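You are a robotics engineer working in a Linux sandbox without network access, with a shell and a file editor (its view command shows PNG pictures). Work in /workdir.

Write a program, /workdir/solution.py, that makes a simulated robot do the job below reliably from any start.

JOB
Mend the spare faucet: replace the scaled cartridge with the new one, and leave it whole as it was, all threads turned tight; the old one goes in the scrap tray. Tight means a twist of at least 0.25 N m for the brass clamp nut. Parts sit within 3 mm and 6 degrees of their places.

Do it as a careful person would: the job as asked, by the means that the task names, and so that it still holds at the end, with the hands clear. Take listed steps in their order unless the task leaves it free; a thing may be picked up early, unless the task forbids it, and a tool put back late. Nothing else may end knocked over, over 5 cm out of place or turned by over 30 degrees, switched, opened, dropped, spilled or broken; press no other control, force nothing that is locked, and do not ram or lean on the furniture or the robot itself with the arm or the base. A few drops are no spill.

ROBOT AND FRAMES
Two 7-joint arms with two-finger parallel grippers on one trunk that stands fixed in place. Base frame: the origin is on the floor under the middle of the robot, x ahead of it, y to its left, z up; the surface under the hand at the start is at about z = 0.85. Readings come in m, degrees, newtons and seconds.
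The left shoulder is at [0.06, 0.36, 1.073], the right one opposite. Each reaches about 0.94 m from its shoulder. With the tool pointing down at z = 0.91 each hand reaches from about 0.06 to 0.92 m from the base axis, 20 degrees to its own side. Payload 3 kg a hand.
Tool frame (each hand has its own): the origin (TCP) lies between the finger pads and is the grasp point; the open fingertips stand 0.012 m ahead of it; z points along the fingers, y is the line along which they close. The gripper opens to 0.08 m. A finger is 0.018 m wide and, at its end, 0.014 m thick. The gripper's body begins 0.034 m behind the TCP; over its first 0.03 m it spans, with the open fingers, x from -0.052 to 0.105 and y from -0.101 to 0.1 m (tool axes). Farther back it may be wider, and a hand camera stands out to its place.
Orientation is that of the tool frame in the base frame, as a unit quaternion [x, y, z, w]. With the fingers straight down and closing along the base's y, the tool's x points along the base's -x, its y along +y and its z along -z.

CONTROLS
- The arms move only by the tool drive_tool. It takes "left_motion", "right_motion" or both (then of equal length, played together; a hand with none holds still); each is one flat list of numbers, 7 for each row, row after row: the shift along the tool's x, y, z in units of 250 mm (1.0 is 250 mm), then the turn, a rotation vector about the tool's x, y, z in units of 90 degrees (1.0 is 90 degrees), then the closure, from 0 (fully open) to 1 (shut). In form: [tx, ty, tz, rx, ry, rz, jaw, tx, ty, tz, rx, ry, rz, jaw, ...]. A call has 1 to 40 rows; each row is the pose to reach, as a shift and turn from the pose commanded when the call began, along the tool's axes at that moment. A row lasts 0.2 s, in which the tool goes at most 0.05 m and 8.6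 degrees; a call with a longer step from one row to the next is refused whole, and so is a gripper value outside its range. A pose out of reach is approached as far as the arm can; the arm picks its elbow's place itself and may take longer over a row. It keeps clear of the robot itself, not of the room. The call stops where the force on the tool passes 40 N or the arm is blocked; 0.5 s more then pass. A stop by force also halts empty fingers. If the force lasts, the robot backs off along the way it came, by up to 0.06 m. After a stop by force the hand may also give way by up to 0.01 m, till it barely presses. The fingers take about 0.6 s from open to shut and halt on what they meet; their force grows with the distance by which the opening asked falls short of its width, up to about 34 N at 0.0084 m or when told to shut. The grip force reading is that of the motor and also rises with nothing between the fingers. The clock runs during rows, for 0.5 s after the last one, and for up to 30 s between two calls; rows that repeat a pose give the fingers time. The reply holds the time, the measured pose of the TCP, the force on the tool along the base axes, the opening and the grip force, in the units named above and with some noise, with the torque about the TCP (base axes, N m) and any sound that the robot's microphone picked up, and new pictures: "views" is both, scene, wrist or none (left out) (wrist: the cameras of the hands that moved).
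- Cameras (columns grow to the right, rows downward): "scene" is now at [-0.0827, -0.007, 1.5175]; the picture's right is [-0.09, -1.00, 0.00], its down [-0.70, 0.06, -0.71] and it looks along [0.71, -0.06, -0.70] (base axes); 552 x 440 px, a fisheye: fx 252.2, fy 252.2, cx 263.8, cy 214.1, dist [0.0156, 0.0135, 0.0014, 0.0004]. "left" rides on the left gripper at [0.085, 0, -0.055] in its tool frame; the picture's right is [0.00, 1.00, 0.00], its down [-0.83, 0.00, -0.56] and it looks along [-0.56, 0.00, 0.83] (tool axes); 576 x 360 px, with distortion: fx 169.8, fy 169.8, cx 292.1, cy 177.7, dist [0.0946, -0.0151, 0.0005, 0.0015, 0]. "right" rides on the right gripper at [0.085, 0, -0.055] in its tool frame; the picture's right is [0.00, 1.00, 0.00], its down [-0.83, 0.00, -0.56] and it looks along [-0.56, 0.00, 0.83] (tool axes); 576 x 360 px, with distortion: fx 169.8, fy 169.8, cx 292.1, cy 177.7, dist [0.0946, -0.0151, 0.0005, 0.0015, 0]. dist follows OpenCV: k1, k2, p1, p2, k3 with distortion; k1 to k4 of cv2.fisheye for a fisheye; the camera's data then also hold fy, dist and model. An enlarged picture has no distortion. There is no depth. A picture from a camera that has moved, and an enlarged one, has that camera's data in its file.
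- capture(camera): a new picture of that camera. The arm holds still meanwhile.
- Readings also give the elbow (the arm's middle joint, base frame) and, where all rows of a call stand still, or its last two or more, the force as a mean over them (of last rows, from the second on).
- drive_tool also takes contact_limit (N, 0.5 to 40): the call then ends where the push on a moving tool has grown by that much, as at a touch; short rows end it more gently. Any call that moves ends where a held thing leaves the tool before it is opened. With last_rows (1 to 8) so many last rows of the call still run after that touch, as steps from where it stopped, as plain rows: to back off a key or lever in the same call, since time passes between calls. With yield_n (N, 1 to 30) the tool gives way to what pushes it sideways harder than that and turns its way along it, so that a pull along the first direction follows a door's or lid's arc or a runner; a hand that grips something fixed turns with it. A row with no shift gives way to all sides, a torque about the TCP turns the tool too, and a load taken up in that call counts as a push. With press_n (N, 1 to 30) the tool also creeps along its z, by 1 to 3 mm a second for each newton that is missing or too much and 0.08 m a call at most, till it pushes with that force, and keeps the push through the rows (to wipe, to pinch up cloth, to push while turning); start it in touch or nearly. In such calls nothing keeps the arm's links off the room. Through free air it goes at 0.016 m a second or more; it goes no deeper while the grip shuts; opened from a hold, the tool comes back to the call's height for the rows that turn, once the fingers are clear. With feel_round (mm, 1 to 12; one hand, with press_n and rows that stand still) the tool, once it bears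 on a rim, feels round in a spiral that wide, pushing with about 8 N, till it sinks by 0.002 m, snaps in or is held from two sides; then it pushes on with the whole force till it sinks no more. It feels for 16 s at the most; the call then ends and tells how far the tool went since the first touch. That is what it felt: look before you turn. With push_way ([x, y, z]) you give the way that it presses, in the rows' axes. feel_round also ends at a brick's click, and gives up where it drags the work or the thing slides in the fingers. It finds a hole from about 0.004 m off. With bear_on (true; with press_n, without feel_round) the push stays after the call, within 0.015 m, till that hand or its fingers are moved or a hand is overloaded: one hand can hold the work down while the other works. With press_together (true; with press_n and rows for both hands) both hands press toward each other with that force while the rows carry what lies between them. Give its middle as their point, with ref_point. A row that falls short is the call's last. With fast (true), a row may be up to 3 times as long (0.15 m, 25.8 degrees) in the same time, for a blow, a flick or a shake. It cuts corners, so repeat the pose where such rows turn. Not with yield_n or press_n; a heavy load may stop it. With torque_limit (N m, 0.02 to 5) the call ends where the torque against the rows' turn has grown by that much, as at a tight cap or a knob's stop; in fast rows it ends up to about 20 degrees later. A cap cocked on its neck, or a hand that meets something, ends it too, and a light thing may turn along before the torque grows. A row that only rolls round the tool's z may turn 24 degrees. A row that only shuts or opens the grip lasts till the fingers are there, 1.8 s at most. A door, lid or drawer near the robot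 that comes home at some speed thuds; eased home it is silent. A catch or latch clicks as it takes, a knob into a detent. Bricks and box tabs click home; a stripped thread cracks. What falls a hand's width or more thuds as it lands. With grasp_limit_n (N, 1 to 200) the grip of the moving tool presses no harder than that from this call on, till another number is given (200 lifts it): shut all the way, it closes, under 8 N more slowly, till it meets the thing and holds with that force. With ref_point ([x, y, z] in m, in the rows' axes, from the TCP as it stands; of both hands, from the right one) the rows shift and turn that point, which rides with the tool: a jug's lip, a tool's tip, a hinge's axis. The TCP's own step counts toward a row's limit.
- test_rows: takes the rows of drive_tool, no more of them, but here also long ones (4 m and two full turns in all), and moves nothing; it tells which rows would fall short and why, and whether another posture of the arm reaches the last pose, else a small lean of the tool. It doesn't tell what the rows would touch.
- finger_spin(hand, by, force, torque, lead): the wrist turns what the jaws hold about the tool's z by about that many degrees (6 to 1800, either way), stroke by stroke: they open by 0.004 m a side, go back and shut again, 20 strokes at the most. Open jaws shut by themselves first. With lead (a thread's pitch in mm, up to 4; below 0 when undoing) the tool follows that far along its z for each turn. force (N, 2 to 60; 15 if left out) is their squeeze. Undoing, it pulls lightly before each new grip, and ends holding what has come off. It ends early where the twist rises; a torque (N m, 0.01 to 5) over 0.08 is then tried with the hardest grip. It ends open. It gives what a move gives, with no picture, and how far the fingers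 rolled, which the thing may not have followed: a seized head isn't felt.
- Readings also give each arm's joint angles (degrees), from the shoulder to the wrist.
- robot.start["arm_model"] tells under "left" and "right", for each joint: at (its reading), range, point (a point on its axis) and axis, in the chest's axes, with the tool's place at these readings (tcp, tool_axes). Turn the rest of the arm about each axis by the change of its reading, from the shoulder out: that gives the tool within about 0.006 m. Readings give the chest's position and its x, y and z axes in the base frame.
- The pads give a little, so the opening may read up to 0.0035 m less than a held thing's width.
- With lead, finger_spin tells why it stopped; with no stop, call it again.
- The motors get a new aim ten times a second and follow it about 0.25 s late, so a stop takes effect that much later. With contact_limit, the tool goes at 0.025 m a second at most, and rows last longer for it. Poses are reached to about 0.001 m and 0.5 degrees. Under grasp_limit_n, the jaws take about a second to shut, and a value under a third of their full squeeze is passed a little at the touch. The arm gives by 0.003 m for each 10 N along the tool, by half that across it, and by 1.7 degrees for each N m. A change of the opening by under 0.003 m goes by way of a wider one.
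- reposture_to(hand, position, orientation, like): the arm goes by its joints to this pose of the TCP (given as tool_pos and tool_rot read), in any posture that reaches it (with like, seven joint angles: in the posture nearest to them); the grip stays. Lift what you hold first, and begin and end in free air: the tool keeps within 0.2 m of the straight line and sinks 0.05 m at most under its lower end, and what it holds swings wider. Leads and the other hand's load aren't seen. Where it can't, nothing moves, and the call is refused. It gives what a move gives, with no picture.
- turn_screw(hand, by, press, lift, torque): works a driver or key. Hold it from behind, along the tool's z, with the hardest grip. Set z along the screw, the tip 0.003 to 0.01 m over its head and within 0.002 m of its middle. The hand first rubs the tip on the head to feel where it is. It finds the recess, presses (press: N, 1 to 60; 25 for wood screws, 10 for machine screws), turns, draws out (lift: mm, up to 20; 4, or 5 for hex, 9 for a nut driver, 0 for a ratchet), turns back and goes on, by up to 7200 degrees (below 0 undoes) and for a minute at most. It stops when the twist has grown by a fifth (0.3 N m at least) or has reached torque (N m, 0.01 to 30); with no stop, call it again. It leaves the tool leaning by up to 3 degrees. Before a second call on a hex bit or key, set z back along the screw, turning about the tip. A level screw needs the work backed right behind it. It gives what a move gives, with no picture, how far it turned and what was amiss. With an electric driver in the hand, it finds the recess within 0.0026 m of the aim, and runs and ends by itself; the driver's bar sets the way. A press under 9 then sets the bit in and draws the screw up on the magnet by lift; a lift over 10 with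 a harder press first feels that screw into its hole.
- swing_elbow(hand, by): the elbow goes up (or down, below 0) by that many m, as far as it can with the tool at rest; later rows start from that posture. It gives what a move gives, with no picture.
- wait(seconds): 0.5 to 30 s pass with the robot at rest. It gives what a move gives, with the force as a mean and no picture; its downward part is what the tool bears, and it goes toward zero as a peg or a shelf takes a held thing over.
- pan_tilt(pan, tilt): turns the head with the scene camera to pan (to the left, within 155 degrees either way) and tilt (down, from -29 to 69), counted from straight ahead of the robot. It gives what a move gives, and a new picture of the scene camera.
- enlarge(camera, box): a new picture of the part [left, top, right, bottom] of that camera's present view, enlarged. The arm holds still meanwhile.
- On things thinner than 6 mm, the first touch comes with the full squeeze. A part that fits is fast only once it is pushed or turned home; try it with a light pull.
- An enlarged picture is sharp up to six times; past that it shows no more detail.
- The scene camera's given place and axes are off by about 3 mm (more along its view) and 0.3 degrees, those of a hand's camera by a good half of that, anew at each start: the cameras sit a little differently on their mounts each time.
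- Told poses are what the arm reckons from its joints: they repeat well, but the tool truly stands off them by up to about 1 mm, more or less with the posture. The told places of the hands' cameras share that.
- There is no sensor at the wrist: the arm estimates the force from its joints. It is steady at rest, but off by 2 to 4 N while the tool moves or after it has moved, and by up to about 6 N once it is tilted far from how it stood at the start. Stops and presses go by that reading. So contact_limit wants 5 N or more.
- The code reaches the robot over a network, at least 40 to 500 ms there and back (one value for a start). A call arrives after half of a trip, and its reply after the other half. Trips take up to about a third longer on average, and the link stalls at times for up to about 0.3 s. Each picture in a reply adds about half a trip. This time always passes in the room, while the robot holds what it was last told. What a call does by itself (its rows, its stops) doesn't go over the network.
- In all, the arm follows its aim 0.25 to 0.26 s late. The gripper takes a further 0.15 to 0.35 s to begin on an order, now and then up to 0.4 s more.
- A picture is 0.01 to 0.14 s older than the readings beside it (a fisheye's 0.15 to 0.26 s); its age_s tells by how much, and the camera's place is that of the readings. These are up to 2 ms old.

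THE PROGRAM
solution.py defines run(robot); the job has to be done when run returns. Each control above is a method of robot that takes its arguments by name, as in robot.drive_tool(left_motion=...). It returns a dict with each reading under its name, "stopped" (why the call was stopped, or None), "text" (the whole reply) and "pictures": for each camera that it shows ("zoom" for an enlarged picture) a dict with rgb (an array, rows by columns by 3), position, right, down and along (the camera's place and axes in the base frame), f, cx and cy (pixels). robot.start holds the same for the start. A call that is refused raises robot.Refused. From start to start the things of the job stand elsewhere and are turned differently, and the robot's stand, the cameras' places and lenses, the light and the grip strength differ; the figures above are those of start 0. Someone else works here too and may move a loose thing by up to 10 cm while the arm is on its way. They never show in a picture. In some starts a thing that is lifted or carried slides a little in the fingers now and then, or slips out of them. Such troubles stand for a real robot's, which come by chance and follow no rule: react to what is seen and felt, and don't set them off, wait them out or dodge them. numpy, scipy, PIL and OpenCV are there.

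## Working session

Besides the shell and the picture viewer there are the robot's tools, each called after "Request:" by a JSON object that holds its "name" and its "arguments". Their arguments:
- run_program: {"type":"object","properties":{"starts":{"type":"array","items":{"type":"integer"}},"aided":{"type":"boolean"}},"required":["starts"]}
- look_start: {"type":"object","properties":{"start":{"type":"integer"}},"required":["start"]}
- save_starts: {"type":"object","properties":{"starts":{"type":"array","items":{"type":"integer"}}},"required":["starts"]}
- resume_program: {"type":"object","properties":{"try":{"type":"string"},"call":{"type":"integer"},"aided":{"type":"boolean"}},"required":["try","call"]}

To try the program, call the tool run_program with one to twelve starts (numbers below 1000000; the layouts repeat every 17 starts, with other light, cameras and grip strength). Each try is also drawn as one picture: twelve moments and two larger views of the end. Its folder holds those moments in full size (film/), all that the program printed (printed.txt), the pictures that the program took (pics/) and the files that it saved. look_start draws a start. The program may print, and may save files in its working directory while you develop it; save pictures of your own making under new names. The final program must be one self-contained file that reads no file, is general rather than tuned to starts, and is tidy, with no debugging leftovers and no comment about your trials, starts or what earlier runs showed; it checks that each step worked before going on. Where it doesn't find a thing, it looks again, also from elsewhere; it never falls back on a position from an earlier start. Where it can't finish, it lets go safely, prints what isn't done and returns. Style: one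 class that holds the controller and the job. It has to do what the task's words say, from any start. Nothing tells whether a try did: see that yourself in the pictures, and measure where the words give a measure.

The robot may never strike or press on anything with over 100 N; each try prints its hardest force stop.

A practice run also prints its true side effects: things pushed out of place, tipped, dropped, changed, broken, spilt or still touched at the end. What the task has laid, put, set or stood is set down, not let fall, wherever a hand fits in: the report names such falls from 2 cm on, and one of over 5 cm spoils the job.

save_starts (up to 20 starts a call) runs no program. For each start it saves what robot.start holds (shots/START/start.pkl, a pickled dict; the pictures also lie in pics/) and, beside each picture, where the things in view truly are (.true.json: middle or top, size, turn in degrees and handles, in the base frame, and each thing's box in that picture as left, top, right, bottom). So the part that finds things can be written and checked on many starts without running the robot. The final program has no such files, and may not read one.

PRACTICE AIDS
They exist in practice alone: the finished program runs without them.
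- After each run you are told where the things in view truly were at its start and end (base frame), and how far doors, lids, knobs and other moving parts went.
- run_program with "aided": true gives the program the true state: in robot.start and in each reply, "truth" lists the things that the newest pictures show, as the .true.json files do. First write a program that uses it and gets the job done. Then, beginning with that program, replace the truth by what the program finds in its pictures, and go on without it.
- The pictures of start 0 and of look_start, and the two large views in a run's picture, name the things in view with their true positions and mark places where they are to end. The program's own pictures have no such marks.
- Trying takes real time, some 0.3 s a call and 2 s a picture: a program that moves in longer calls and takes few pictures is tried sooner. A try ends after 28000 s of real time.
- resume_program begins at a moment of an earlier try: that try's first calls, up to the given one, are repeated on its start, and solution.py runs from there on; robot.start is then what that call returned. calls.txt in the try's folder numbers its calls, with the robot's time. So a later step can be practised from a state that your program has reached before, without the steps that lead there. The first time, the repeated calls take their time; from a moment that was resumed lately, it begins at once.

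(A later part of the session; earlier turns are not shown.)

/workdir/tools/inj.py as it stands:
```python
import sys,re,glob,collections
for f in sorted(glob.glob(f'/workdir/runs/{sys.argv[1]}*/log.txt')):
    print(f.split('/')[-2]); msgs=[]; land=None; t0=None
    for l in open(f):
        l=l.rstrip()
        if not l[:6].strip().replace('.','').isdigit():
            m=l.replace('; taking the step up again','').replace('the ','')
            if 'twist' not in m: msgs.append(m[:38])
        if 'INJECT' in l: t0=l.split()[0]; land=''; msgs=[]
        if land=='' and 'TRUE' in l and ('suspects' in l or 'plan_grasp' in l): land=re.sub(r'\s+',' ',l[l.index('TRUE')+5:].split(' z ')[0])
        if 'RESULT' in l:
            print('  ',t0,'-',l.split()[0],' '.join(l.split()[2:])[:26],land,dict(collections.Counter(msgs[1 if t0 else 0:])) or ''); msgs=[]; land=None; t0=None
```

```bash
cd /workdir; wc -l src/*.py; ls tools exp; python3 tools/inj.py 019 | head -80
```

```text
  180 src/a_head.py
  359 src/b_vision.py
  866 src/c_class.py
   76 src/dev.py
   32 src/v0.py
 1513 total
exp:
drop.py
e1.py
e2.py
e3.py
e4.py
e5.py
e6.py
e7.py
e8.py
e9.py
lib.py

tools:
data.py
ed.py
f.sh
fake.py
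hl.sh
inj.py
lay.py
lg.sh
mk.sh
mont.py
sh.py
sv.py
t_hunt.py
t_marks.py
t_mc.py
viz.py
019_start1
   99.7 - 240.6 ok lever 166 [700. 57. 887.] tilt 21 yaw -88.0 
   263.1 - 333.3 ok chrome cover 93 [713. 75. 894.] tilt 0 yaw -53.0 
   400.4 - 565.8 ok clamp nut 232 [518. 182. 870.] tilt 180 yaw 13.0 
   588.7 - 986.3 FAIL scaled cartridge give [818. 147. 875.] tilt 59 yaw -85.0 {'right hand fell short of its aim': 3, 'scaled cartridge is nowhere to be seen': 1}
   1006.8 - 1134.9 ok new cartridge 149 [573. 20. 863.] tilt 90 yaw 125.0 
   1151.7 - 1370.9 ok clamp nut 236 [596. 177. 870.] tilt 180 yaw -25.0 
   1401.5 - 1470.3 ok chrome cover 99 [668. -28. 867.] tilt 0 yaw -70.0 
   1487.6 - 1868.9 ok lever 399 [633. 30. 863.] tilt 176 yaw -64.0 {'lever is no longer where it was': 1}
019_start10
   82.9 - 400.8 ok lever 339 [ 707. -163. 863.] tilt 176 yaw 43.0 
   417.6 - 515.9 ok chrome cover 115 [676. 205. 875.] tilt 90 yaw 91.0 {'left hand fell short of its aim': 1, 'chrome cover is no longer where it was': 1}
   575.1 - 623.7 ok clamp nut 108 [ 549. -112. 864.] tilt 0 yaw -44.0 
   641.5 - 699.6 ok scaled cartridge 76 [624. 18. 863.] tilt 90 yaw 46.0 
   745.0 - 790.9 FAIL new cartridge the han [529. 168. 869.] tilt 90 yaw -145.0 {'left hand fell short of its aim': 4}
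019_start11
   119.2 - 233.3 ok lever 142 [724. 196. 887.] tilt 22 yaw -100.0 
   257.2 - 691.0 FAIL chrome cover given up [286. -70. 25.] tilt 90 yaw -97.0 {'right hand fell short of its aim': 4}
   767.8 - 961.3 ok clamp nut 270 [738. 121. 891.] tilt 180 yaw 64.0 {'left hand fell short of its aim': 1, 'clamp nut is no longer where it was': 1}
   987.4 - 1059.7 ok scaled cartridge 98 [663. 221. 880.] tilt 0 yaw -39.0 
   1081.6 - 1257.0 ok new cartridge 197 [679. 350. 863.] tilt 90 yaw -57.0 
   1273.3 - 1405.5 ok clamp nut 148 [678. 122. 864.] tilt 0 yaw 26.0 
   None - 1855.5 FAIL chrome cover given up None {'left hand fell short of its aim': 1, 'right hand fell short of its aim': 3, 'chrome cover is nowhere to be seen': 1}
   1879.2 - 2305.1 ok lever 450 [644. 194. 866.] tilt 179 yaw -94.0 {'lever cannot be brought upright': 1}
019_start14
   85.5 - 180.2 ok lever 119 [586. 58. 887.] tilt 21 yaw -84.0 
   201.2 - 366.5 ok chrome cover 186 [569. 315. 863.] tilt 153 yaw 101.0 {'left hand fell short of its aim': 1, 'chrome cover is no longer where it was': 1}
   421.7 - 475.1 ok clamp nut 109 [594. 32. 891.] tilt 0 yaw -52.0 
   496.5 - 616.5 FAIL scaled cartridge give [614. 89. 906.] tilt 0 yaw -84.0 {'no hand can get at scaled cartridge': 4}
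   641.5 - 698.7 ok new cartridge 82 [500. 72. 880.] tilt 0 yaw 137.0 
   713.1 - 955.0 ok clamp nut 256 [536. 162. 870.] tilt 90 yaw -167.0 {'clamp nut is no longer where it was': 2}
   970.0 - 1141.0 ok chrome cover 186 [523. 347. 856.] tilt 3 yaw 58.0 {'fingers met something on their way in': 2}
   1155.7 - 1358.2 ok lever 217 [524. 24. 866.] tilt 0 yaw -126.0 {'lever slipped out of fingers': 1}
019_start16
   95.0 - 407.0 ok lever 336 [521. 21. 879.] tilt 44 yaw -155.0 {'lever slipped out of fingers': 1}
   427.8 - 466.1 ok chrome cover 59 [597. 79. 996.] tilt 40 yaw -85.0 
   531.6 - 690.1 ok clamp nut 224 [398. 110. 870.] tilt 180 yaw 150.0 
   713.1 - 782.0 ok scaled cartridge 92 [ 384. -165. 863.] tilt 90 yaw -38.0 
   802.1 - 931.0 ok new cartridge 149 [558. 156. 889.] tilt 89 yaw 82.0 
   945.5 - 1147.1 ok clamp nut 216 [ 480. -155. 870.] tilt 90 yaw -143.0 {'fingers met something on their way in': 1}
   1164.3 - 1630.6 FAIL chrome cover given up [265. 45. 24.] tilt 90 yaw 169.0 {'no hand can get at chrome cover': 1, 'chrome cover is no longer where it was': 3}
   1702.4 - 1853.3 ok lever 223 [381. 32. 864.] tilt 90 yaw -113.0 
019_start3
   92.0 - 466.4 ok lever 401 [403. -28. 863.] tilt 176 yaw -18.0 {'fingers met something on their way in': 1}
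   489.6 - 693.9 ok chrome cover 228 [516. 265. 871.] tilt 170 yaw -107.0 {'chrome cover is no longer where it was': 1}
   756.5 - 945.3 FAIL clamp nut given up [739. 139. 875.] tilt 120 yaw -89.0 {'no hand can get at clamp nut': 4}
   975.4 - 1134.5 ok scaled cartridge 189 [601. 48. 863.] tilt 90 yaw -125.0 
   1155.3 - 1298.5 FAIL new cartridge given u [648. -49. 862.] tilt 90 yaw 99.0 {'new cartridge is no longer where it wa': 4}
   None - 1585.7 FAIL clamp nut given up None {'no hand can get at clamp nut': 5}
   1604.4 - 1672.3 ok chrome cover 87 [405. 341. 867.] tilt 0 yaw 47.0 
   1690.3 - 1954.0 ok lever 282 [576. 145. 883.] tilt 143 yaw 34.0 
019_start8
   99.0 - 378.1 ok lever 304 [ 512. -106. 863.] tilt 176 yaw -14.0 {'lever is no longer where it was': 1}
   403.1 - 444.2 ok chrome cover 66 [559. 57. 997.] tilt 42 yaw -65.0 
   511.2 - 575.4 ok clamp nut 131 [527. -2. 891.] tilt 0 yaw -45.0 
   601.1 - 745.8 ok scaled cartridge 170 [596. -70. 889.] tilt 90 yaw -117.0 {'scaled cartridge slipped out of finger': 1}
   768.0 - 982.6 FAIL new cartridge given u [456. 43. 862.] tilt 90 yaw 87.0 {'stopped in row 27 (left hand): force o': 1, 'left hand fell short of its aim': 3}
   None - 989.7 FAIL clamp nut given up None {'left hand fell short of its aim': 5}
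   None - 996.9 FAIL chrome cover given up None {'left hand fell short of its aim': 5}
   None - 1003.2 FAIL lever given up None {'left hand fell short of its aim': 5}
019_start9
   95.0 - 342.5 ok lever 272 [400. 46. 864.] tilt 90 yaw 163.0 
   364.5 - 407.3 ok chrome cover 65 [617. 97. 997.] tilt 42 yaw -116.0 
   470.7 - 586.4 ok clamp nut 179 [604. 136. 891.] tilt 0 yaw -75.0 
   608.9 - 688.1 ok scaled cartridge 102 [558. -84. 862.] tilt 90 yaw -48.0 
   709.5 - 778.0 ok new cartridge 90 [351. 152. 886.] tilt 0 yaw 46.0 
   796.7 - 935.2 ok clamp nut 157 [596. 136. 891.] tilt 0 yaw -100.0 
   951.7 - 1006.0 FAIL chrome cover the hand [558. 221. 867.] tilt 180 yaw -91.0 {'left hand fell short of its aim': 4}
```

```bash
cd /workdir; cat src/a_head.py
```

```text
"""Replace the cartridge of the spare faucet.

Lever, cover and clamp nut come off and are set down on bare counter, the scaled
cartridge goes into the scrap tray, and the faucet is built up again round the new one.
Things are located by fitting the edges of their shapes to enlarged pictures.
A pose is a pair (rotation matrix, position in m); a part's origin is the middle of its foot.
"""
from collections import namedtuple
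from itertools import product
from operator import itemgetter
from types import SimpleNamespace as Record

import cv2
import numpy as np
from scipy.spatial.transform import Rotation

Grip = namedtuple("Grip", "point width squeeze tip rise cost", defaults=(None, None, 0, 0))

COUNTER = 0.85
DEEPEST = COUNTER - 0.019
AHEAD, LEFT, UP = np.eye(3)
FINGERS_DOWN = np.diag([-1.0, 1.0, -1.0])
SIDE = {"left": 1, "right": -1}
OTHER = {"left": "right", "right": "left"}

LEVER, COVER, NUT, OLD, NEW = "lever", "chrome cover", "clamp nut", "scaled cartridge", "new cartridge"
BODY, TRAY = "faucet body", "scrap tray"
PLAIN, BRASS, BLUE, RED = range(4)

# Shapes in mm. drums: (radius, foot, top, colour); rings: (radius, height, weight);
# bars: (middle, half size, rise in degrees, bevel, weight).
CARTRIDGE_RINGS = [(3.95, 60, 1.5), (4.9, 58.5, 0.5), (4.8, 35.5, 1), (12.3, 35.3, 1), (12.2, 0.5, 1)]
SHAPES = {
    BODY: dict(drums=[(29, 25, 28, PLAIN), (24.4, 28, 106.8, PLAIN), (16.45, 107, 113.4, BRASS)],
               rings=[(28.1, 30, 0.2), (24.4, 106.9, 1), (16.5, 107.5, 0.5), (16.45, 113.45, 0.5),
                      (15.35, 115.3, 1), (13.9, 115.3, 1), (12.9, 114.2, 1)],
               bars=[((30, 0, 12), (110, 70, 11.8), 0, 0, 0.2), ((88, 0, 80), (66, 10.5, 10.5), 14, 0, 0)]),
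    OLD: dict(drums=[(12.4, 0, 35.3, PLAIN), (4.9, 35.5, 58.5, BRASS)], rings=CARTRIDGE_RINGS),
    NEW: dict(drums=[(12.4, 0, 35.3, BLUE), (4.9, 35.5, 58.5, BRASS)], rings=CARTRIDGE_RINGS),
    NUT: dict(drums=[(20.5, 0, 28.5, BRASS)],
              rings=[(6.8, 29.2, 1.5), (20.47, 28.5, 1), (20.7, 11.8, 0.3), (20.5, 0.7, 1), (17, 0, 1)]),
    COVER: dict(drums=[(24.4, 0, 30.7, PLAIN), (19.8, 30.7, 35.1, PLAIN)],
                rings=[(6.9, 35.2, 1.5), (19.85, 35.2, 1), (24.37, 30.7, 1), (24.35, 0.35, 0.5), (21.5, 0, 1)]),
    LEVER: dict(drums=[(17.85, 0, 22, PLAIN), (13.9, 22, 26, PLAIN)],
                rings=[(13.9, 26.15, 1.5), (17.87, 22.1, 1.5), (17.8, 0.4, 0.7), (5.2, 0, 1.5)],
                bars=[((47, 0, 22.9), (32.5, 9, 4.4), 9, 2, 0.3)]),
    TRAY: dict(bars=[((0, y, 15), (75, 1.5, 15), 0, 0, 0) for y in (-53.5, 53.5)]
               + [((x, 0, 15), (1.5, 55, 15), 0, 0, 0) for x in (-73.5, 73.5)]),
}

# home: height of the mounted part's foot over the counter; entry: how far over that it first meets the faucet;
# hold: height of the usual grasp point over its foot; colour: what gives it away from afar.
PARTS = {
    LEVER: Record(home=0.1423, entry=0.015, width=0.0357, hold=0.0155, colour=PLAIN, middle=AHEAD * 0.025 + UP * 0.016),
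    COVER: Record(home=0.1071, entry=0.031, width=0.0488, hold=0.021, colour=PLAIN, middle=UP * 0.018),
    NUT: Record(home=0.108, entry=0.025, width=0.041, hold=0.018, colour=BRASS, middle=UP * 0.015),
    OLD: Record(home=0.097, entry=0.019, width=0.0248, hold=0.0325, colour=BRASS, middle=UP * 0.028),
    NEW: Record(home=0.097, entry=0.019, width=0.0248, hold=0.0325, colour=BLUE, middle=UP * 0.028),
}

# Other grips, for a part that lies where the usual one does not fit. squeeze: the only direction in which the
# fingers can close, if there is just one; tip: what should point up when it is set down; rise: extra height.
CARTRIDGE_GRIPS = [Grip(UP * 0.049, 0.0097, tip=UP, cost=100), Grip(UP * 0.03, 0.06, squeeze=UP, cost=220)]
SPARE_GRIPS = {
    LEVER: [Grip((0.063, 0, 0.0254), 0.0088, squeeze=(-0.156, 0, 0.988), tip=AHEAD, cost=100),
            Grip((0.055, 0, 0.0242), 0.018, squeeze=LEFT, cost=220), Grip(UP * 0.013, 0.026, squeeze=UP, cost=220)],
    COVER: [Grip(UP * 0.0176, 0.0352, squeeze=UP, rise=0.018, cost=220)],
    NUT: [Grip(UP * 0.0146, 0.029, squeeze=UP, rise=0.014, cost=220)],
    OLD: CARTRIDGE_GRIPS,
    NEW: CARTRIDGE_GRIPS,
}

CELL = 0.004
GRID = np.dstack(np.meshgrid(np.arange(0.2, 1.0, CELL), np.arange(-0.5, 0.7, CELL), [COUNTER], indexing="ij"))
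WORK_BAND = (GRID[..., 0] > 0.52) & (GRID[..., 0] < 0.8)
NEAR = (GRID[..., 0] < 0.92) & (GRID[..., 1] < 0.6)
DIRECTIONS = 12
CONVINCING = 0.5
ANY_WAY = (0.006, 0.006, 0.008, 10, 10, 10)

WIDEST = 0.08
THREAD_PITCH = 0.0015
THREAD_LENGTH = 0.0045
TIGHT = 0.25
WRIST_GIVE = 1.7
STANDOFF = 0.07
HEADROOM = 0.065
REST = {"left": (0.45, 0.45, 1.22), "right": (0.47, -0.43, 1.22)}
LOOKOUTS = [(0.55, 0.08, 1.2), (0.6, 0.38, 1.2), (0.45, -0.12, 1.2)]


def turn(axis, degrees):
    return Rotation.from_rotvec(np.multiply(axis, degrees), degrees=True).as_matrix()


def rotation_vector(rotation):
    return Rotation.from_matrix(rotation).as_rotvec(degrees=True)


def length(vectors):
    return np.linalg.norm(vectors, axis=-1)


def unit(vectors):
    return vectors / (length(vectors)[..., None] + 1e-12)


def heading(vector):
    return np.degrees(np.arctan2(vector[1], vector[0]))


def lean(vector):
    """Angle between a unit vector and the upward direction."""
    return np.degrees(np.arccos(np.clip(vector[2], -1, 1)))


def wrap(degrees):
    return (degrees + 180) % 360 - 180


def chain(outer, inner):
    return outer[0] @ inner[0], outer[1] + outer[0] @ inner[1]


def invert(pose):
    return pose[0].T, -pose[0].T @ pose[1]


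def raised(pose, height):
    return pose[0], pose[1] + UP * height


def outward(pose, points):
    return points @ pose[0].T + pose[1]


def inward(pose, points):
    return (points - pose[1]) @ pose[0]


def circle(count):
    angles = np.arange(count) * 2 * np.pi / count
    return np.c_[np.cos(angles), np.sin(angles), np.zeros(count)]


def camera_pose(picture):
    return np.array([picture[key] for key in ("right", "down", "along")]).T, np.array(picture["position"], float)


def righting(vector, short=0):
    """The smallest rotation that brings a unit vector upright, or to within so many degrees of that."""
    return turn(unit(np.cross(vector, UP) + 1e-9 * AHEAD), max(lean(vector) - short, 0))


def pointing_down(yaw, tilt=0):
    """Tool orientation whose camera looks toward yaw; a tilt above zero lowers the camera's side."""
    return turn(UP, yaw) @ turn(LEFT, -tilt) @ FINGERS_DOWN


def swing_and_yaw(rotation):
    """A tool orientation as the lean of its fingers (a rotation vector) and its yaw."""
    upright = righting(-rotation[:, 2])
    return rotation_vector(upright.T), heading(-(upright @ rotation)[:, 0])


def withdrawn(tool, distance):
    return tool[0], tool[1] - distance * tool[0][:, 2]


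def lattice(*spans):
    """Points that fill a box given by its spans in mm."""
    axes = [np.linspace(low, high, int(np.ceil(abs(high - low) / 15)) + 1) for low, high in spans]
    return np.array(list(product(*axes))) / 1000


FINGER = np.vstack([lattice((-9, 9), (0, 14), (-12, 12)), lattice((-12, 12), (12, 27), (-34, -22))])
HAND = np.vstack([lattice((-14, 14), (-93, 93), (-34, -34)), lattice((-20, 20), (-100, 100), (-60, -45)),
                  lattice((-52, -30), (-17, 17), (-75, -45)), lattice((75, 95), (-17, 17), (-48, -48)),
                  lattice((60, 105), (-17, 17), (-75, -60)), lattice((-22, 22), (-100, 100), (-100, -100))])
```

```bash
cd /workdir; cat src/b_vision.py
```

```text
def build_shape(*names):
    """Solids, edge samples and colour samples of one part, or of the body with parts mounted on it."""
    drums, bars, edges, paint = [], [], [], []
    for name in names:
        foot = PARTS[name].home * 1000 if BODY in names and name != BODY else 0
        for radius, low, high, colour in SHAPES[name].get("drums", []):
            drums.append(np.array([radius, foot + low, foot + high]) / 1000)
            bands = [(radius, z) for z in np.arange(high - 3, low + 6, -7)]
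            bands += [(0.75 * radius, high), (0.92 * radius, low)] * (name != BODY)
            paint += [[*(r * way + UP * (foot + z)), colour] for r, z in bands for way in circle(int(r))]
        for radius, height, weight in SHAPES[name].get("rings", []):
            edges += [[*(radius * way + UP * (foot + height)), *np.cross(UP, way), weight]
                      for way in circle(int(3 * radius) + 6)]
        for middle, half, rise, bevel, weight in SHAPES[name].get("bars", []):
            pose = turn(LEFT, -rise), np.add(middle, UP * foot)
            bars.append(((pose[0], pose[1] / 1000), (np.array(half) - bevel / 2) / 1000))
            for along, first, second in product(range(3 * (weight > 0)), (-1, 1), (-1, 1)):
                way, one, two = np.roll(np.eye(3), -along, axis=0)
                for inset in [first * one, second * two][:1 + (bevel > 0)]:
                    corner = (first * one + second * two) * half - bevel * inset
                    edges += [[*outward(pose, corner + way * t), *(pose[0] @ way), 3 * weight]
                              for t in np.arange(3 - half[along], half[along] - 2, 6)]
    edges, paint = np.reshape(edges, (-1, 7)), np.reshape(paint, (-1, 4))
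    return Record(drums=drums, bars=bars, points=edges[:, :3] / 1000, tangents=edges[:, 3:6], weights=edges[:, 6],
                  spots=paint[:, :3] / 1000, colours=paint[:, 3].astype(int))


def distance_to(shape, pose, points):
    """Distance of points from a shape, below zero inside it."""
    local = inward(pose, points)
    across = length(local[..., :2])
    excesses = [np.stack([across - radius, abs(local[..., 2] - (low + high) / 2) - (high - low) / 2], -1)
                for radius, low, high in shape.drums]
    excesses += [abs(inward(frame, local)) - half for frame, half in shape.bars]
    return np.min([length(np.maximum(e, 0)) + np.minimum(e.max(-1), 0) for e in excesses], axis=0)


def log_colours(picture):
    return cv2.GaussianBlur(np.log(picture["rgb"].astype(np.float32) + 20), (0, 0), 1.1)


def colour_cast(picture):
    logs = log_colours(picture)[picture["rgb"].min(2) > 50]
    return np.median(logs - logs.mean(1, keepdims=True), axis=0)


def make_view(picture, eye, cast, screens=()):
    """A picture with its camera, its gradients in units of its grain, and the colour class of each pixel."""
    red, green, blue = cv2.split(log_colours(picture) - cast)
    tones = np.dstack([(red + green + blue) / 3, 0.7 * (red - blue)])
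    slopes = np.dstack([cv2.Sobel(tones, cv2.CV_32F, 1, 0), cv2.Sobel(tones, cv2.CV_32F, 0, 1)]) / 8
    colours = np.select([(red - green > 0.4) & (green - blue < 0.3), (red - blue > 0.33) & (green - blue > 0.2),
                         (blue - red > 0.3) & (blue - green > 0.19)], [RED, BRASS, BLUE], PLAIN)
    return Record(tones=tones, slopes=slopes / max(np.median(length(slopes)), 0.003), colours=colours.astype(np.uint8),
                  eye=eye, axes=np.array([picture[key] for key in ("right", "down", "along")]), focal=picture["f"],
                  centre=np.array([picture["cx"], picture["cy"]]), screens=list(screens), maps={})


def project(view, points):
    seen = (points - view.eye) @ view.axes.T
    return view.centre + view.focal * seen[..., :2] / np.maximum(seen[..., 2:], 1e-3)


def shifted_pixels(view, points, shifts):
    """Flat pixel indices of the points, a row for each shift."""
    x, y, z = ((view.axes @ (points - view.eye).T).astype(np.float32)[:, None]
               + (view.axes @ shifts.T).astype(np.float32)[..., None])
    height, width = view.colours.shape
    scale = view.focal / np.maximum(z, 1e-3)
    return ((y * scale + float(view.centre[1] + 0.5)).clip(0, height - 1).astype(np.int32) * width
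            + (x * scale + float(view.centre[0] + 0.5)).clip(0, width - 1).astype(np.int32))


def sample(image, pixels, mode=cv2.INTER_LINEAR):
    if not pixels.size:
        return np.zeros(pixels.shape[:-1] + image.shape[2:])
    return cv2.remap(image, pixels.astype(np.float32), None, mode)


def behind_bar(frame, half, points, eye):
    start = inward(frame, points)
    ray = inward(frame, eye) - start + 1e-12
    near, far = (-half - start) / ray, (half - start) / ray
    return np.maximum(np.minimum(near, far).max(-1), 0) < np.minimum(np.maximum(near, far).min(-1), 1)


def in_sight(view, points):
    """Which points lie in the picture and are not hidden by the shapes known to stand in the view."""
    pixels = project(view, points)
    seen = ((pixels > 3) & (pixels < np.array(view.colours.shape[::-1]) - 4)).all(-1)
    for shape, pose in view.screens:
        seen &= exposed(shape, inward(pose, points).reshape(-1, 3), inward(pose, view.eye)).reshape(seen.shape)
    return seen


def exposed(shape, points, eye, skin=3e-4):
    """Which points a shape does not hide from the eye, all in the shape's own frame."""
    ray = eye - points + 1e-12
    nearest = -(points * ray)[:, :2].sum(1) / (ray[:, :2] ** 2).sum(1)
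    hidden = np.zeros(len(points), bool)
    for radius, low, high in shape.drums:
        ends = (np.array([[low + skin], [high - skin]]) - points[:, 2]) / ray[:, 2]
        enter, leave = np.maximum(ends.min(0), 0), ends.max(0)
        closest = points + np.clip(nearest, enter, leave)[:, None] * ray
        hidden |= (leave > enter) & (length(closest[:, :2]) < radius - skin)
    for frame, half in shape.bars:
        hidden |= behind_bar(frame, half - skin, points, eye)
    return ~hidden


def outline(view, shape, pose):
    """Points, picture directions and weights of the edges that a shape turns toward a camera."""
    eye = inward(pose, view.eye)
    points, tangents, weights = [shape.points], [shape.tangents], [shape.weights]
    for (radius, low, high), side in product(shape.drums, (-1, 1)):
        if length(eye[:2]) > 1.2 * radius:
            angle = np.arctan2(eye[1], eye[0]) + side * np.arccos(radius / length(eye[:2]))
            heights = np.arange(low + 0.003, high - 0.002, 0.003)
            points.append(radius * np.array([np.cos(angle), np.sin(angle), 0]) + np.outer(heights, UP))
            tangents.append(np.outer(np.ones(len(heights)), UP))
            weights.append(np.full(len(heights), length(unit(eye - UP * high)[:2])))
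    points, tangents, weights = map(np.concatenate, (points, tangents, weights))
    keep = exposed(shape, points, eye)
    points, tangents = outward(pose, points[keep]), tangents[keep] @ pose[0].T
    return points, unit(project(view, points + 1e-4 * tangents) - project(view, points)), weights[keep]


def direction_classes(ways):
    return np.round(heading(ways.T) * DIRECTIONS / 180).astype(int) % DIRECTIONS


def balanced(ways, weights):
    """Weights cut down where many edges run the same way, so that a few straight lines cannot pass for a part."""
    classes = direction_classes(ways)
    totals = np.bincount(classes, weights, DIRECTIONS)
    shares = (totals + np.roll(totals, 1) + np.roll(totals, -1)) / (weights.sum() + 1e-9)
    capped = weights / np.maximum(shares[classes], 0.3)
    return capped * weights.sum() / (capped.sum() + 1e-9)


def colour_match(view, shape, pose):
    """Share of a shape's visible surface that has the right colour."""
    spots = outward(pose, shape.spots)
    seen = exposed(shape, shape.spots, inward(pose, view.eye)) & in_sight(view, spots)
    right = sample(view.colours, project(view, spots[None]), cv2.INTER_NEAREST)[0] == shape.colours
    return (right & seen).sum() / max(seen.sum(), 1)


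def find_edges(view, shape, pose, reach):
    """For each visible edge sample: its point, normal, weight, and the gap to and strength of the picture's edge."""
    points, along, weights = outline(view, shape, pose)
    seen = in_sight(view, points)
    across = along[:, ::-1] * [-1, 1]
    steps = np.arange(-reach - 0.5, reach + 0.6, 0.5)
    track = project(view, points)[:, None] + steps[:, None] * across[:, None]
    slopes = sum(sample(view.slopes, track + k * along[:, None]) for k in (-2.5, 0, 2.5)) / 3
    rise, skew = (length(slopes[..., :2] * way[:, None, :1] + slopes[..., 2:] * way[:, None, 1:])
                  for way in (across, along))
    before, here, after = rise[:, :-2], rise[:, 1:-1], rise[:, 2:]
    clean = np.maximum(here - 2 * skew[:, 1:-1], 0) ** 2 * ((here > before) & (here >= after))
    strength = clean / (clean + 2)
    gaps = steps[1:-1] + np.clip(0.25 * (before - after) / np.minimum(before - 2 * here + after, -1e-6), -0.5, 0.5)
    best = np.arange(len(points)), np.argmax(strength * np.exp(-(steps[1:-1] / reach) ** 2), axis=1)
    return points, across, weights * seen, gaps[best], strength[best]


def agreement(views, shape, pose):
    """How well the pictures bear out a shape at a pose, from 0 to 1."""
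    marks = []
    for view in views:
        points, across, weights, _, strength = find_edges(view, shape, pose, 1.5)
        edges = balanced(across, weights) @ strength / max(weights.sum(), 0.35 * len(points), 20)
        marks.append(edges * min(1, colour_match(view, shape, pose) / 0.6) ** 2)
    return float(np.mean(marks))


def refine(views, shape, pose, spread, frame=np.eye(3), reaches=(8, 6, 4, 3, 2, 2)):
    """Pull a pose onto the pictures' edges. spread: how far it may shift (m) and turn (degrees) in frame's axes."""
    scale = np.kron(np.eye(2), frame) * np.r_[spread[:3], np.radians(spread[3:])]
    moved = np.zeros(6)
    for reach in reaches:
        rows, gaps, trust = [], [], []
        for view in views:
            points, across, weights, gap, strength = find_edges(view, shape, pose, reach)
            seen = (points - view.eye) @ view.axes.T
            pull = view.focal / seen[:, 2:] * np.c_[across, -(across * seen[:, :2]).sum(1) / seen[:, 2]] @ view.axes
            rows.append(np.c_[pull, np.cross(points - pose[1], pull)] @ scale)
            gaps.append(gap)
            trust.append(weights * strength)
        rows, gaps, trust = map(np.concatenate, (rows, gaps, trust))
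        step = np.zeros(6)
        for _ in range(4):
            weighted = rows.T * trust / (1 + ((gaps - rows @ step) / (0.35 * reach)) ** 2) ** 2 / reach ** 2
            step = np.linalg.solve(weighted @ rows + np.eye(6), weighted @ gaps - moved)
        moved += step
        step = scale @ step
        pose = Rotation.from_rotvec(step[3:]).as_matrix() @ pose[0], pose[1] + step[:3]
    return pose


def direction_maps(view, slack):
    """For each edge direction, how strongly such an edge passes within slack pixels."""
    gx, gy = view.slopes[..., :2], view.slopes[..., 2:]
    cosine, sine = (gy * gy - gx * gx).sum(2), -2 * (gx * gy).sum(2)
    cosine, sine = (cv2.GaussianBlur(layer, (0, 0), 1) for layer in (cosine, sine))
    energy = np.hypot(cosine, sine) + 1e-6
    brush = cv2.getStructuringElement(cv2.MORPH_ELLIPSE, (2 * slack + 1,) * 2)
    maps = np.array([cv2.dilate(np.maximum((cosine * c + sine * s) / energy, 0) ** 6 * energy / (energy + 6), brush)
                     for c, s, _ in circle(DIRECTIONS).astype(np.float32)])
    maps = np.array([cv2.GaussianBlur(layer, (0, 0), 0.5 * slack) for layer in maps - 0.7 * maps.mean(0)])
    maps[:, [0, -1]] = maps[:, :, [0, -1]] = 0
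    return maps


def disc(radius, pitch, levels=(0,)):
    """Points that fill a level disc, on each of the levels."""
    steps = np.arange(-int(radius / pitch), int(radius / pitch) + 1) * pitch
    return np.array([point for point in product(steps, steps, levels) if length(point[:2]) <= radius + 1e-6])


def likeliest(views, shape, poses, shifts, pitch, count):
    """Distinct ones of the poses, each tried with all the shifts, whose outlines and colours match the views best."""
    rotations, positions = map(np.array, zip(*poses))
    positions = positions[:, None] + shifts
    marks = np.where(positions[..., 2] + (rotations[:, 2] @ shape.points.T).min(1)[:, None] < DEEPEST, -9.0, 0)
    thinned = slice(None, None, round(pitch / 0.0021))
    for view in views:
        middle = outward(poses[0], np.median(shape.points, axis=0)) + shifts.mean(0)
        slack = max(1, round(0.4 * pitch * view.focal / length(middle - view.eye)))
        if slack not in view.maps:
            view.maps[slack] = direction_maps(view, slack)
        for mark, pose in zip(marks, poses):
            points, along, weights = (values[thinned] for values in outline(view, shape, pose))
            pixels = direction_classes(along) * view.colours.size + shifted_pixels(view, points, shifts)
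            mark += view.maps[slack].take(pixels) @ balanced(along, weights) / max(weights.sum(), 10)
            facing = np.flatnonzero(exposed(shape, shape.spots, inward(pose, view.eye)))[thinned]
            colours = view.colours.take(shifted_pixels(view, outward(pose, shape.spots[facing]), shifts))
            mark += 0.4 * (colours == shape.colours[facing]).sum(1) / max(len(facing), 1)
    for _ in range(count):
        which, where = np.unravel_index(marks.argmax(), marks.shape)
        alike = length((rotations - rotations[which])[..., 0 if shape.bars else 2]) < 70 * pitch
        marks[alike[:, None] & (length(positions - positions[which, where]) < 1.8 * pitch)] = -np.inf
        yield rotations[which], positions[which, where]


def search(views, shape, poses, radius, spread, frame=np.eye(3), pitch=0.002, tries=6, levels=(0,)):
    """Best (agreement, pose) of a shape near any of the poses, shifted over a disc round frame's third axis."""
    guesses = likeliest(views, shape, poses, disc(radius, pitch, levels) @ frame.T, pitch, tries)
    fits = [refine(views, shape, guess, spread, frame) for guess in guesses]
    return max(((agreement(views, shape, pose), pose) for pose in fits), key=itemgetter(0))


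def tumbled(name, pose, most, step):
    """A part's pose turned about its middle in every way, by steps up to an angle."""
    leans = [turn(way, tilt) for tilt in range(0, most + 1, step)
             for way in circle(max(1, round(360 / step * np.sin(np.radians(tilt)))))]
    rolls = [turn(UP, roll) for roll in range(0, 360, step) if abs(wrap(roll)) <= most * (name == LEVER)]
    middle = PARTS[name].middle
    return [chain(pose, (one @ two, middle - one @ two @ middle)) for one, two in product(leans, rolls)]


def hunt(views, name, shape, pose, most, shifts):
    """Best (agreement, pose) of a part that may have tumbled by up to an angle and moved by one of the shifts."""
    def gaps(points):
        return np.min([distance_to(*screen, points) for screen in views[0].screens], axis=0)

    shifts = shifts[gaps(outward(pose, PARTS[name].middle) + shifts) > 0.002]
    fits = [search(views, shape, tumbled(name, guess, 8, 8), 0.006, ANY_WAY, pitch=0.003, tries=1,
                   levels=np.arange(-2, 3) * 0.003)
            for guess in likeliest(views, shape, tumbled(name, pose, most, 18), shifts, 0.006, 50)]
    return max(((mark * (gaps(outward(fit, shape.points)).min() > -0.005), fit) for mark, fit in fits),
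               key=itemgetter(0))


def seen_from_above(view, image, height=0.0):
    """An image of the view laid out on the grid at a height over the counter, and which cells it shows."""
    points = GRID + UP * height
    return sample(image.astype(np.float32), project(view, points)), in_sight(view, points)


def on_grid(layer, points):
    cells = np.round((points[..., :2] - GRID[0, 0, :2]) / CELL).astype(int)
    return layer[cells[..., 0].clip(0, layer.shape[0] - 1), cells[..., 1].clip(0, layer.shape[1] - 1)]


def room_within(mask):
    """Distance of each cell of a mask from its border."""
    return cv2.distanceTransform(np.pad(mask, 1).astype(np.uint8), cv2.DIST_L2, 5)[1:-1, 1:-1] * CELL


def peaks(layer, least, apart, count):
    """Grid points of the highest separate maxima of a layer."""
    layer, found = layer.copy(), []
    while len(found) < count and layer.max() > least:
        found.append(GRID[np.unravel_index(layer.argmax(), layer.shape)])
        layer[length(GRID - found[-1]) < apart] = -np.inf
    return found


def dark_slabs(view):
    """Middles and headings of dark rectangles of the size of the faucet's stand on the counter, likeliest first."""
    light, shown = seen_from_above(view, np.where(view.colours == RED, 9, view.tones[..., 0]), 0.012)
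    darkness = shown * np.clip((np.percentile(light[shown], 75) - light - 0.2) / 0.4, 0, 1)
    bare = bare_counter(view).astype(np.float32)
    half = np.array(SHAPES[BODY]["bars"][0][1][:2]) / 1000
    offsets = GRID[:85, :85] - GRID[42, 42]
    headings, marks = np.arange(0, 180, 5), []
    for yaw in headings:
        outside = (abs(offsets @ turn(UP, yaw))[..., :2] - half).max(-1)
        inner, outer = (outside > -0.04) & (outside < 0.006), (outside > 0.012) & (outside < 0.04)
        marks.append(cv2.filter2D(darkness, -1, inner / inner.sum() - 0.5 * outer / outer.sum())
                     + np.minimum(cv2.filter2D(bare, -1, outer / outer.sum()) - 0.4, 0))
    return [(spot, headings[on_grid(np.argmax(marks, 0), spot)]) for spot in peaks(np.max(marks, 0), 0.45, 0.15, 2)]


def red_tray(view, height):
    """Pose of the largest red patch, if it has the tray's size."""
    red, shown = seen_from_above(view, view.colours == RED, height)
    patches, _ = cv2.findContours(((red > 0.5) & shown).astype(np.uint8).T.copy(), cv2.RETR_EXTERNAL,
                                  cv2.CHAIN_APPROX_NONE)
    if not patches:
        return None
    middle, sides, angle = cv2.minAreaRect(max(patches, key=cv2.contourArea))
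    if not (0.095 < min(sides) * CELL < 0.165 and 0.135 < max(sides) * CELL < 0.185):
        return None
    return turn(UP, angle + 90 * (sides[1] > sides[0])), GRID[0, 0] + np.r_[middle, 0] * CELL


def surface_tones(view):
    """Which cells show a smooth surface, and each cell's lightness and warmth against the counter's."""
    tones, shown = seen_from_above(view, view.tones)
    tones[~shown] = np.median(tones[shown], axis=0)
    steps = length(np.dstack([cv2.Sobel(tones, cv2.CV_32F, 1, 0), cv2.Sobel(tones, cv2.CV_32F, 0, 1)])) / 8
    smooth = shown & (steps < 0.035)
    seeds = tones[smooth & WORK_BAND]
    tones -= np.median(seeds[seeds[:, 0] > np.percentile(seeds[:, 0], 75) - 0.3], axis=0)
    return smooth, tones[..., 0], cv2.blur(tones[..., 1], (3, 3))


def bare_counter(view):
    """Cells that show the counter's own surface."""
    smooth, light, warmth = surface_tones(view)
    alike = smooth & (abs(light) < 0.4) & (abs(warmth) < 0.045)
    _, labels = cv2.connectedComponents((room_within(alike) > 1.5 * CELL).astype(np.uint8), connectivity=4)
    counts = np.bincount(labels[WORK_BAND], minlength=labels.max() + 1)
    return cv2.dilate(((counts[labels] > 100) & (labels > 0)).astype(np.uint8), np.ones((5, 5))) > 0


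def paper_beyond(view, distance):
    """Cells covered by the leaflet: the largest cluster of light, warm paper farther off than the distance."""
    _, light, warmth = surface_tones(view)
    paper = room_within((light > -0.4) & (warmth > 0.08) & (warmth < 0.35) & (GRID[..., 0] > distance)) > 1.5 * CELL
    _, clusters = cv2.connectedComponents(cv2.dilate(paper.astype(np.uint8), np.ones((21, 21))))
    covered = np.zeros(paper.shape, np.uint8)
    if paper.any():
        sheet = paper & (clusters == np.bincount(clusters[paper]).argmax())
        cv2.fillConvexPoly(covered, cv2.convexHull(cv2.findNonZero(sheet.astype(np.uint8))), 1)
    return cv2.dilate(covered, np.ones((5, 5))) > 0
```

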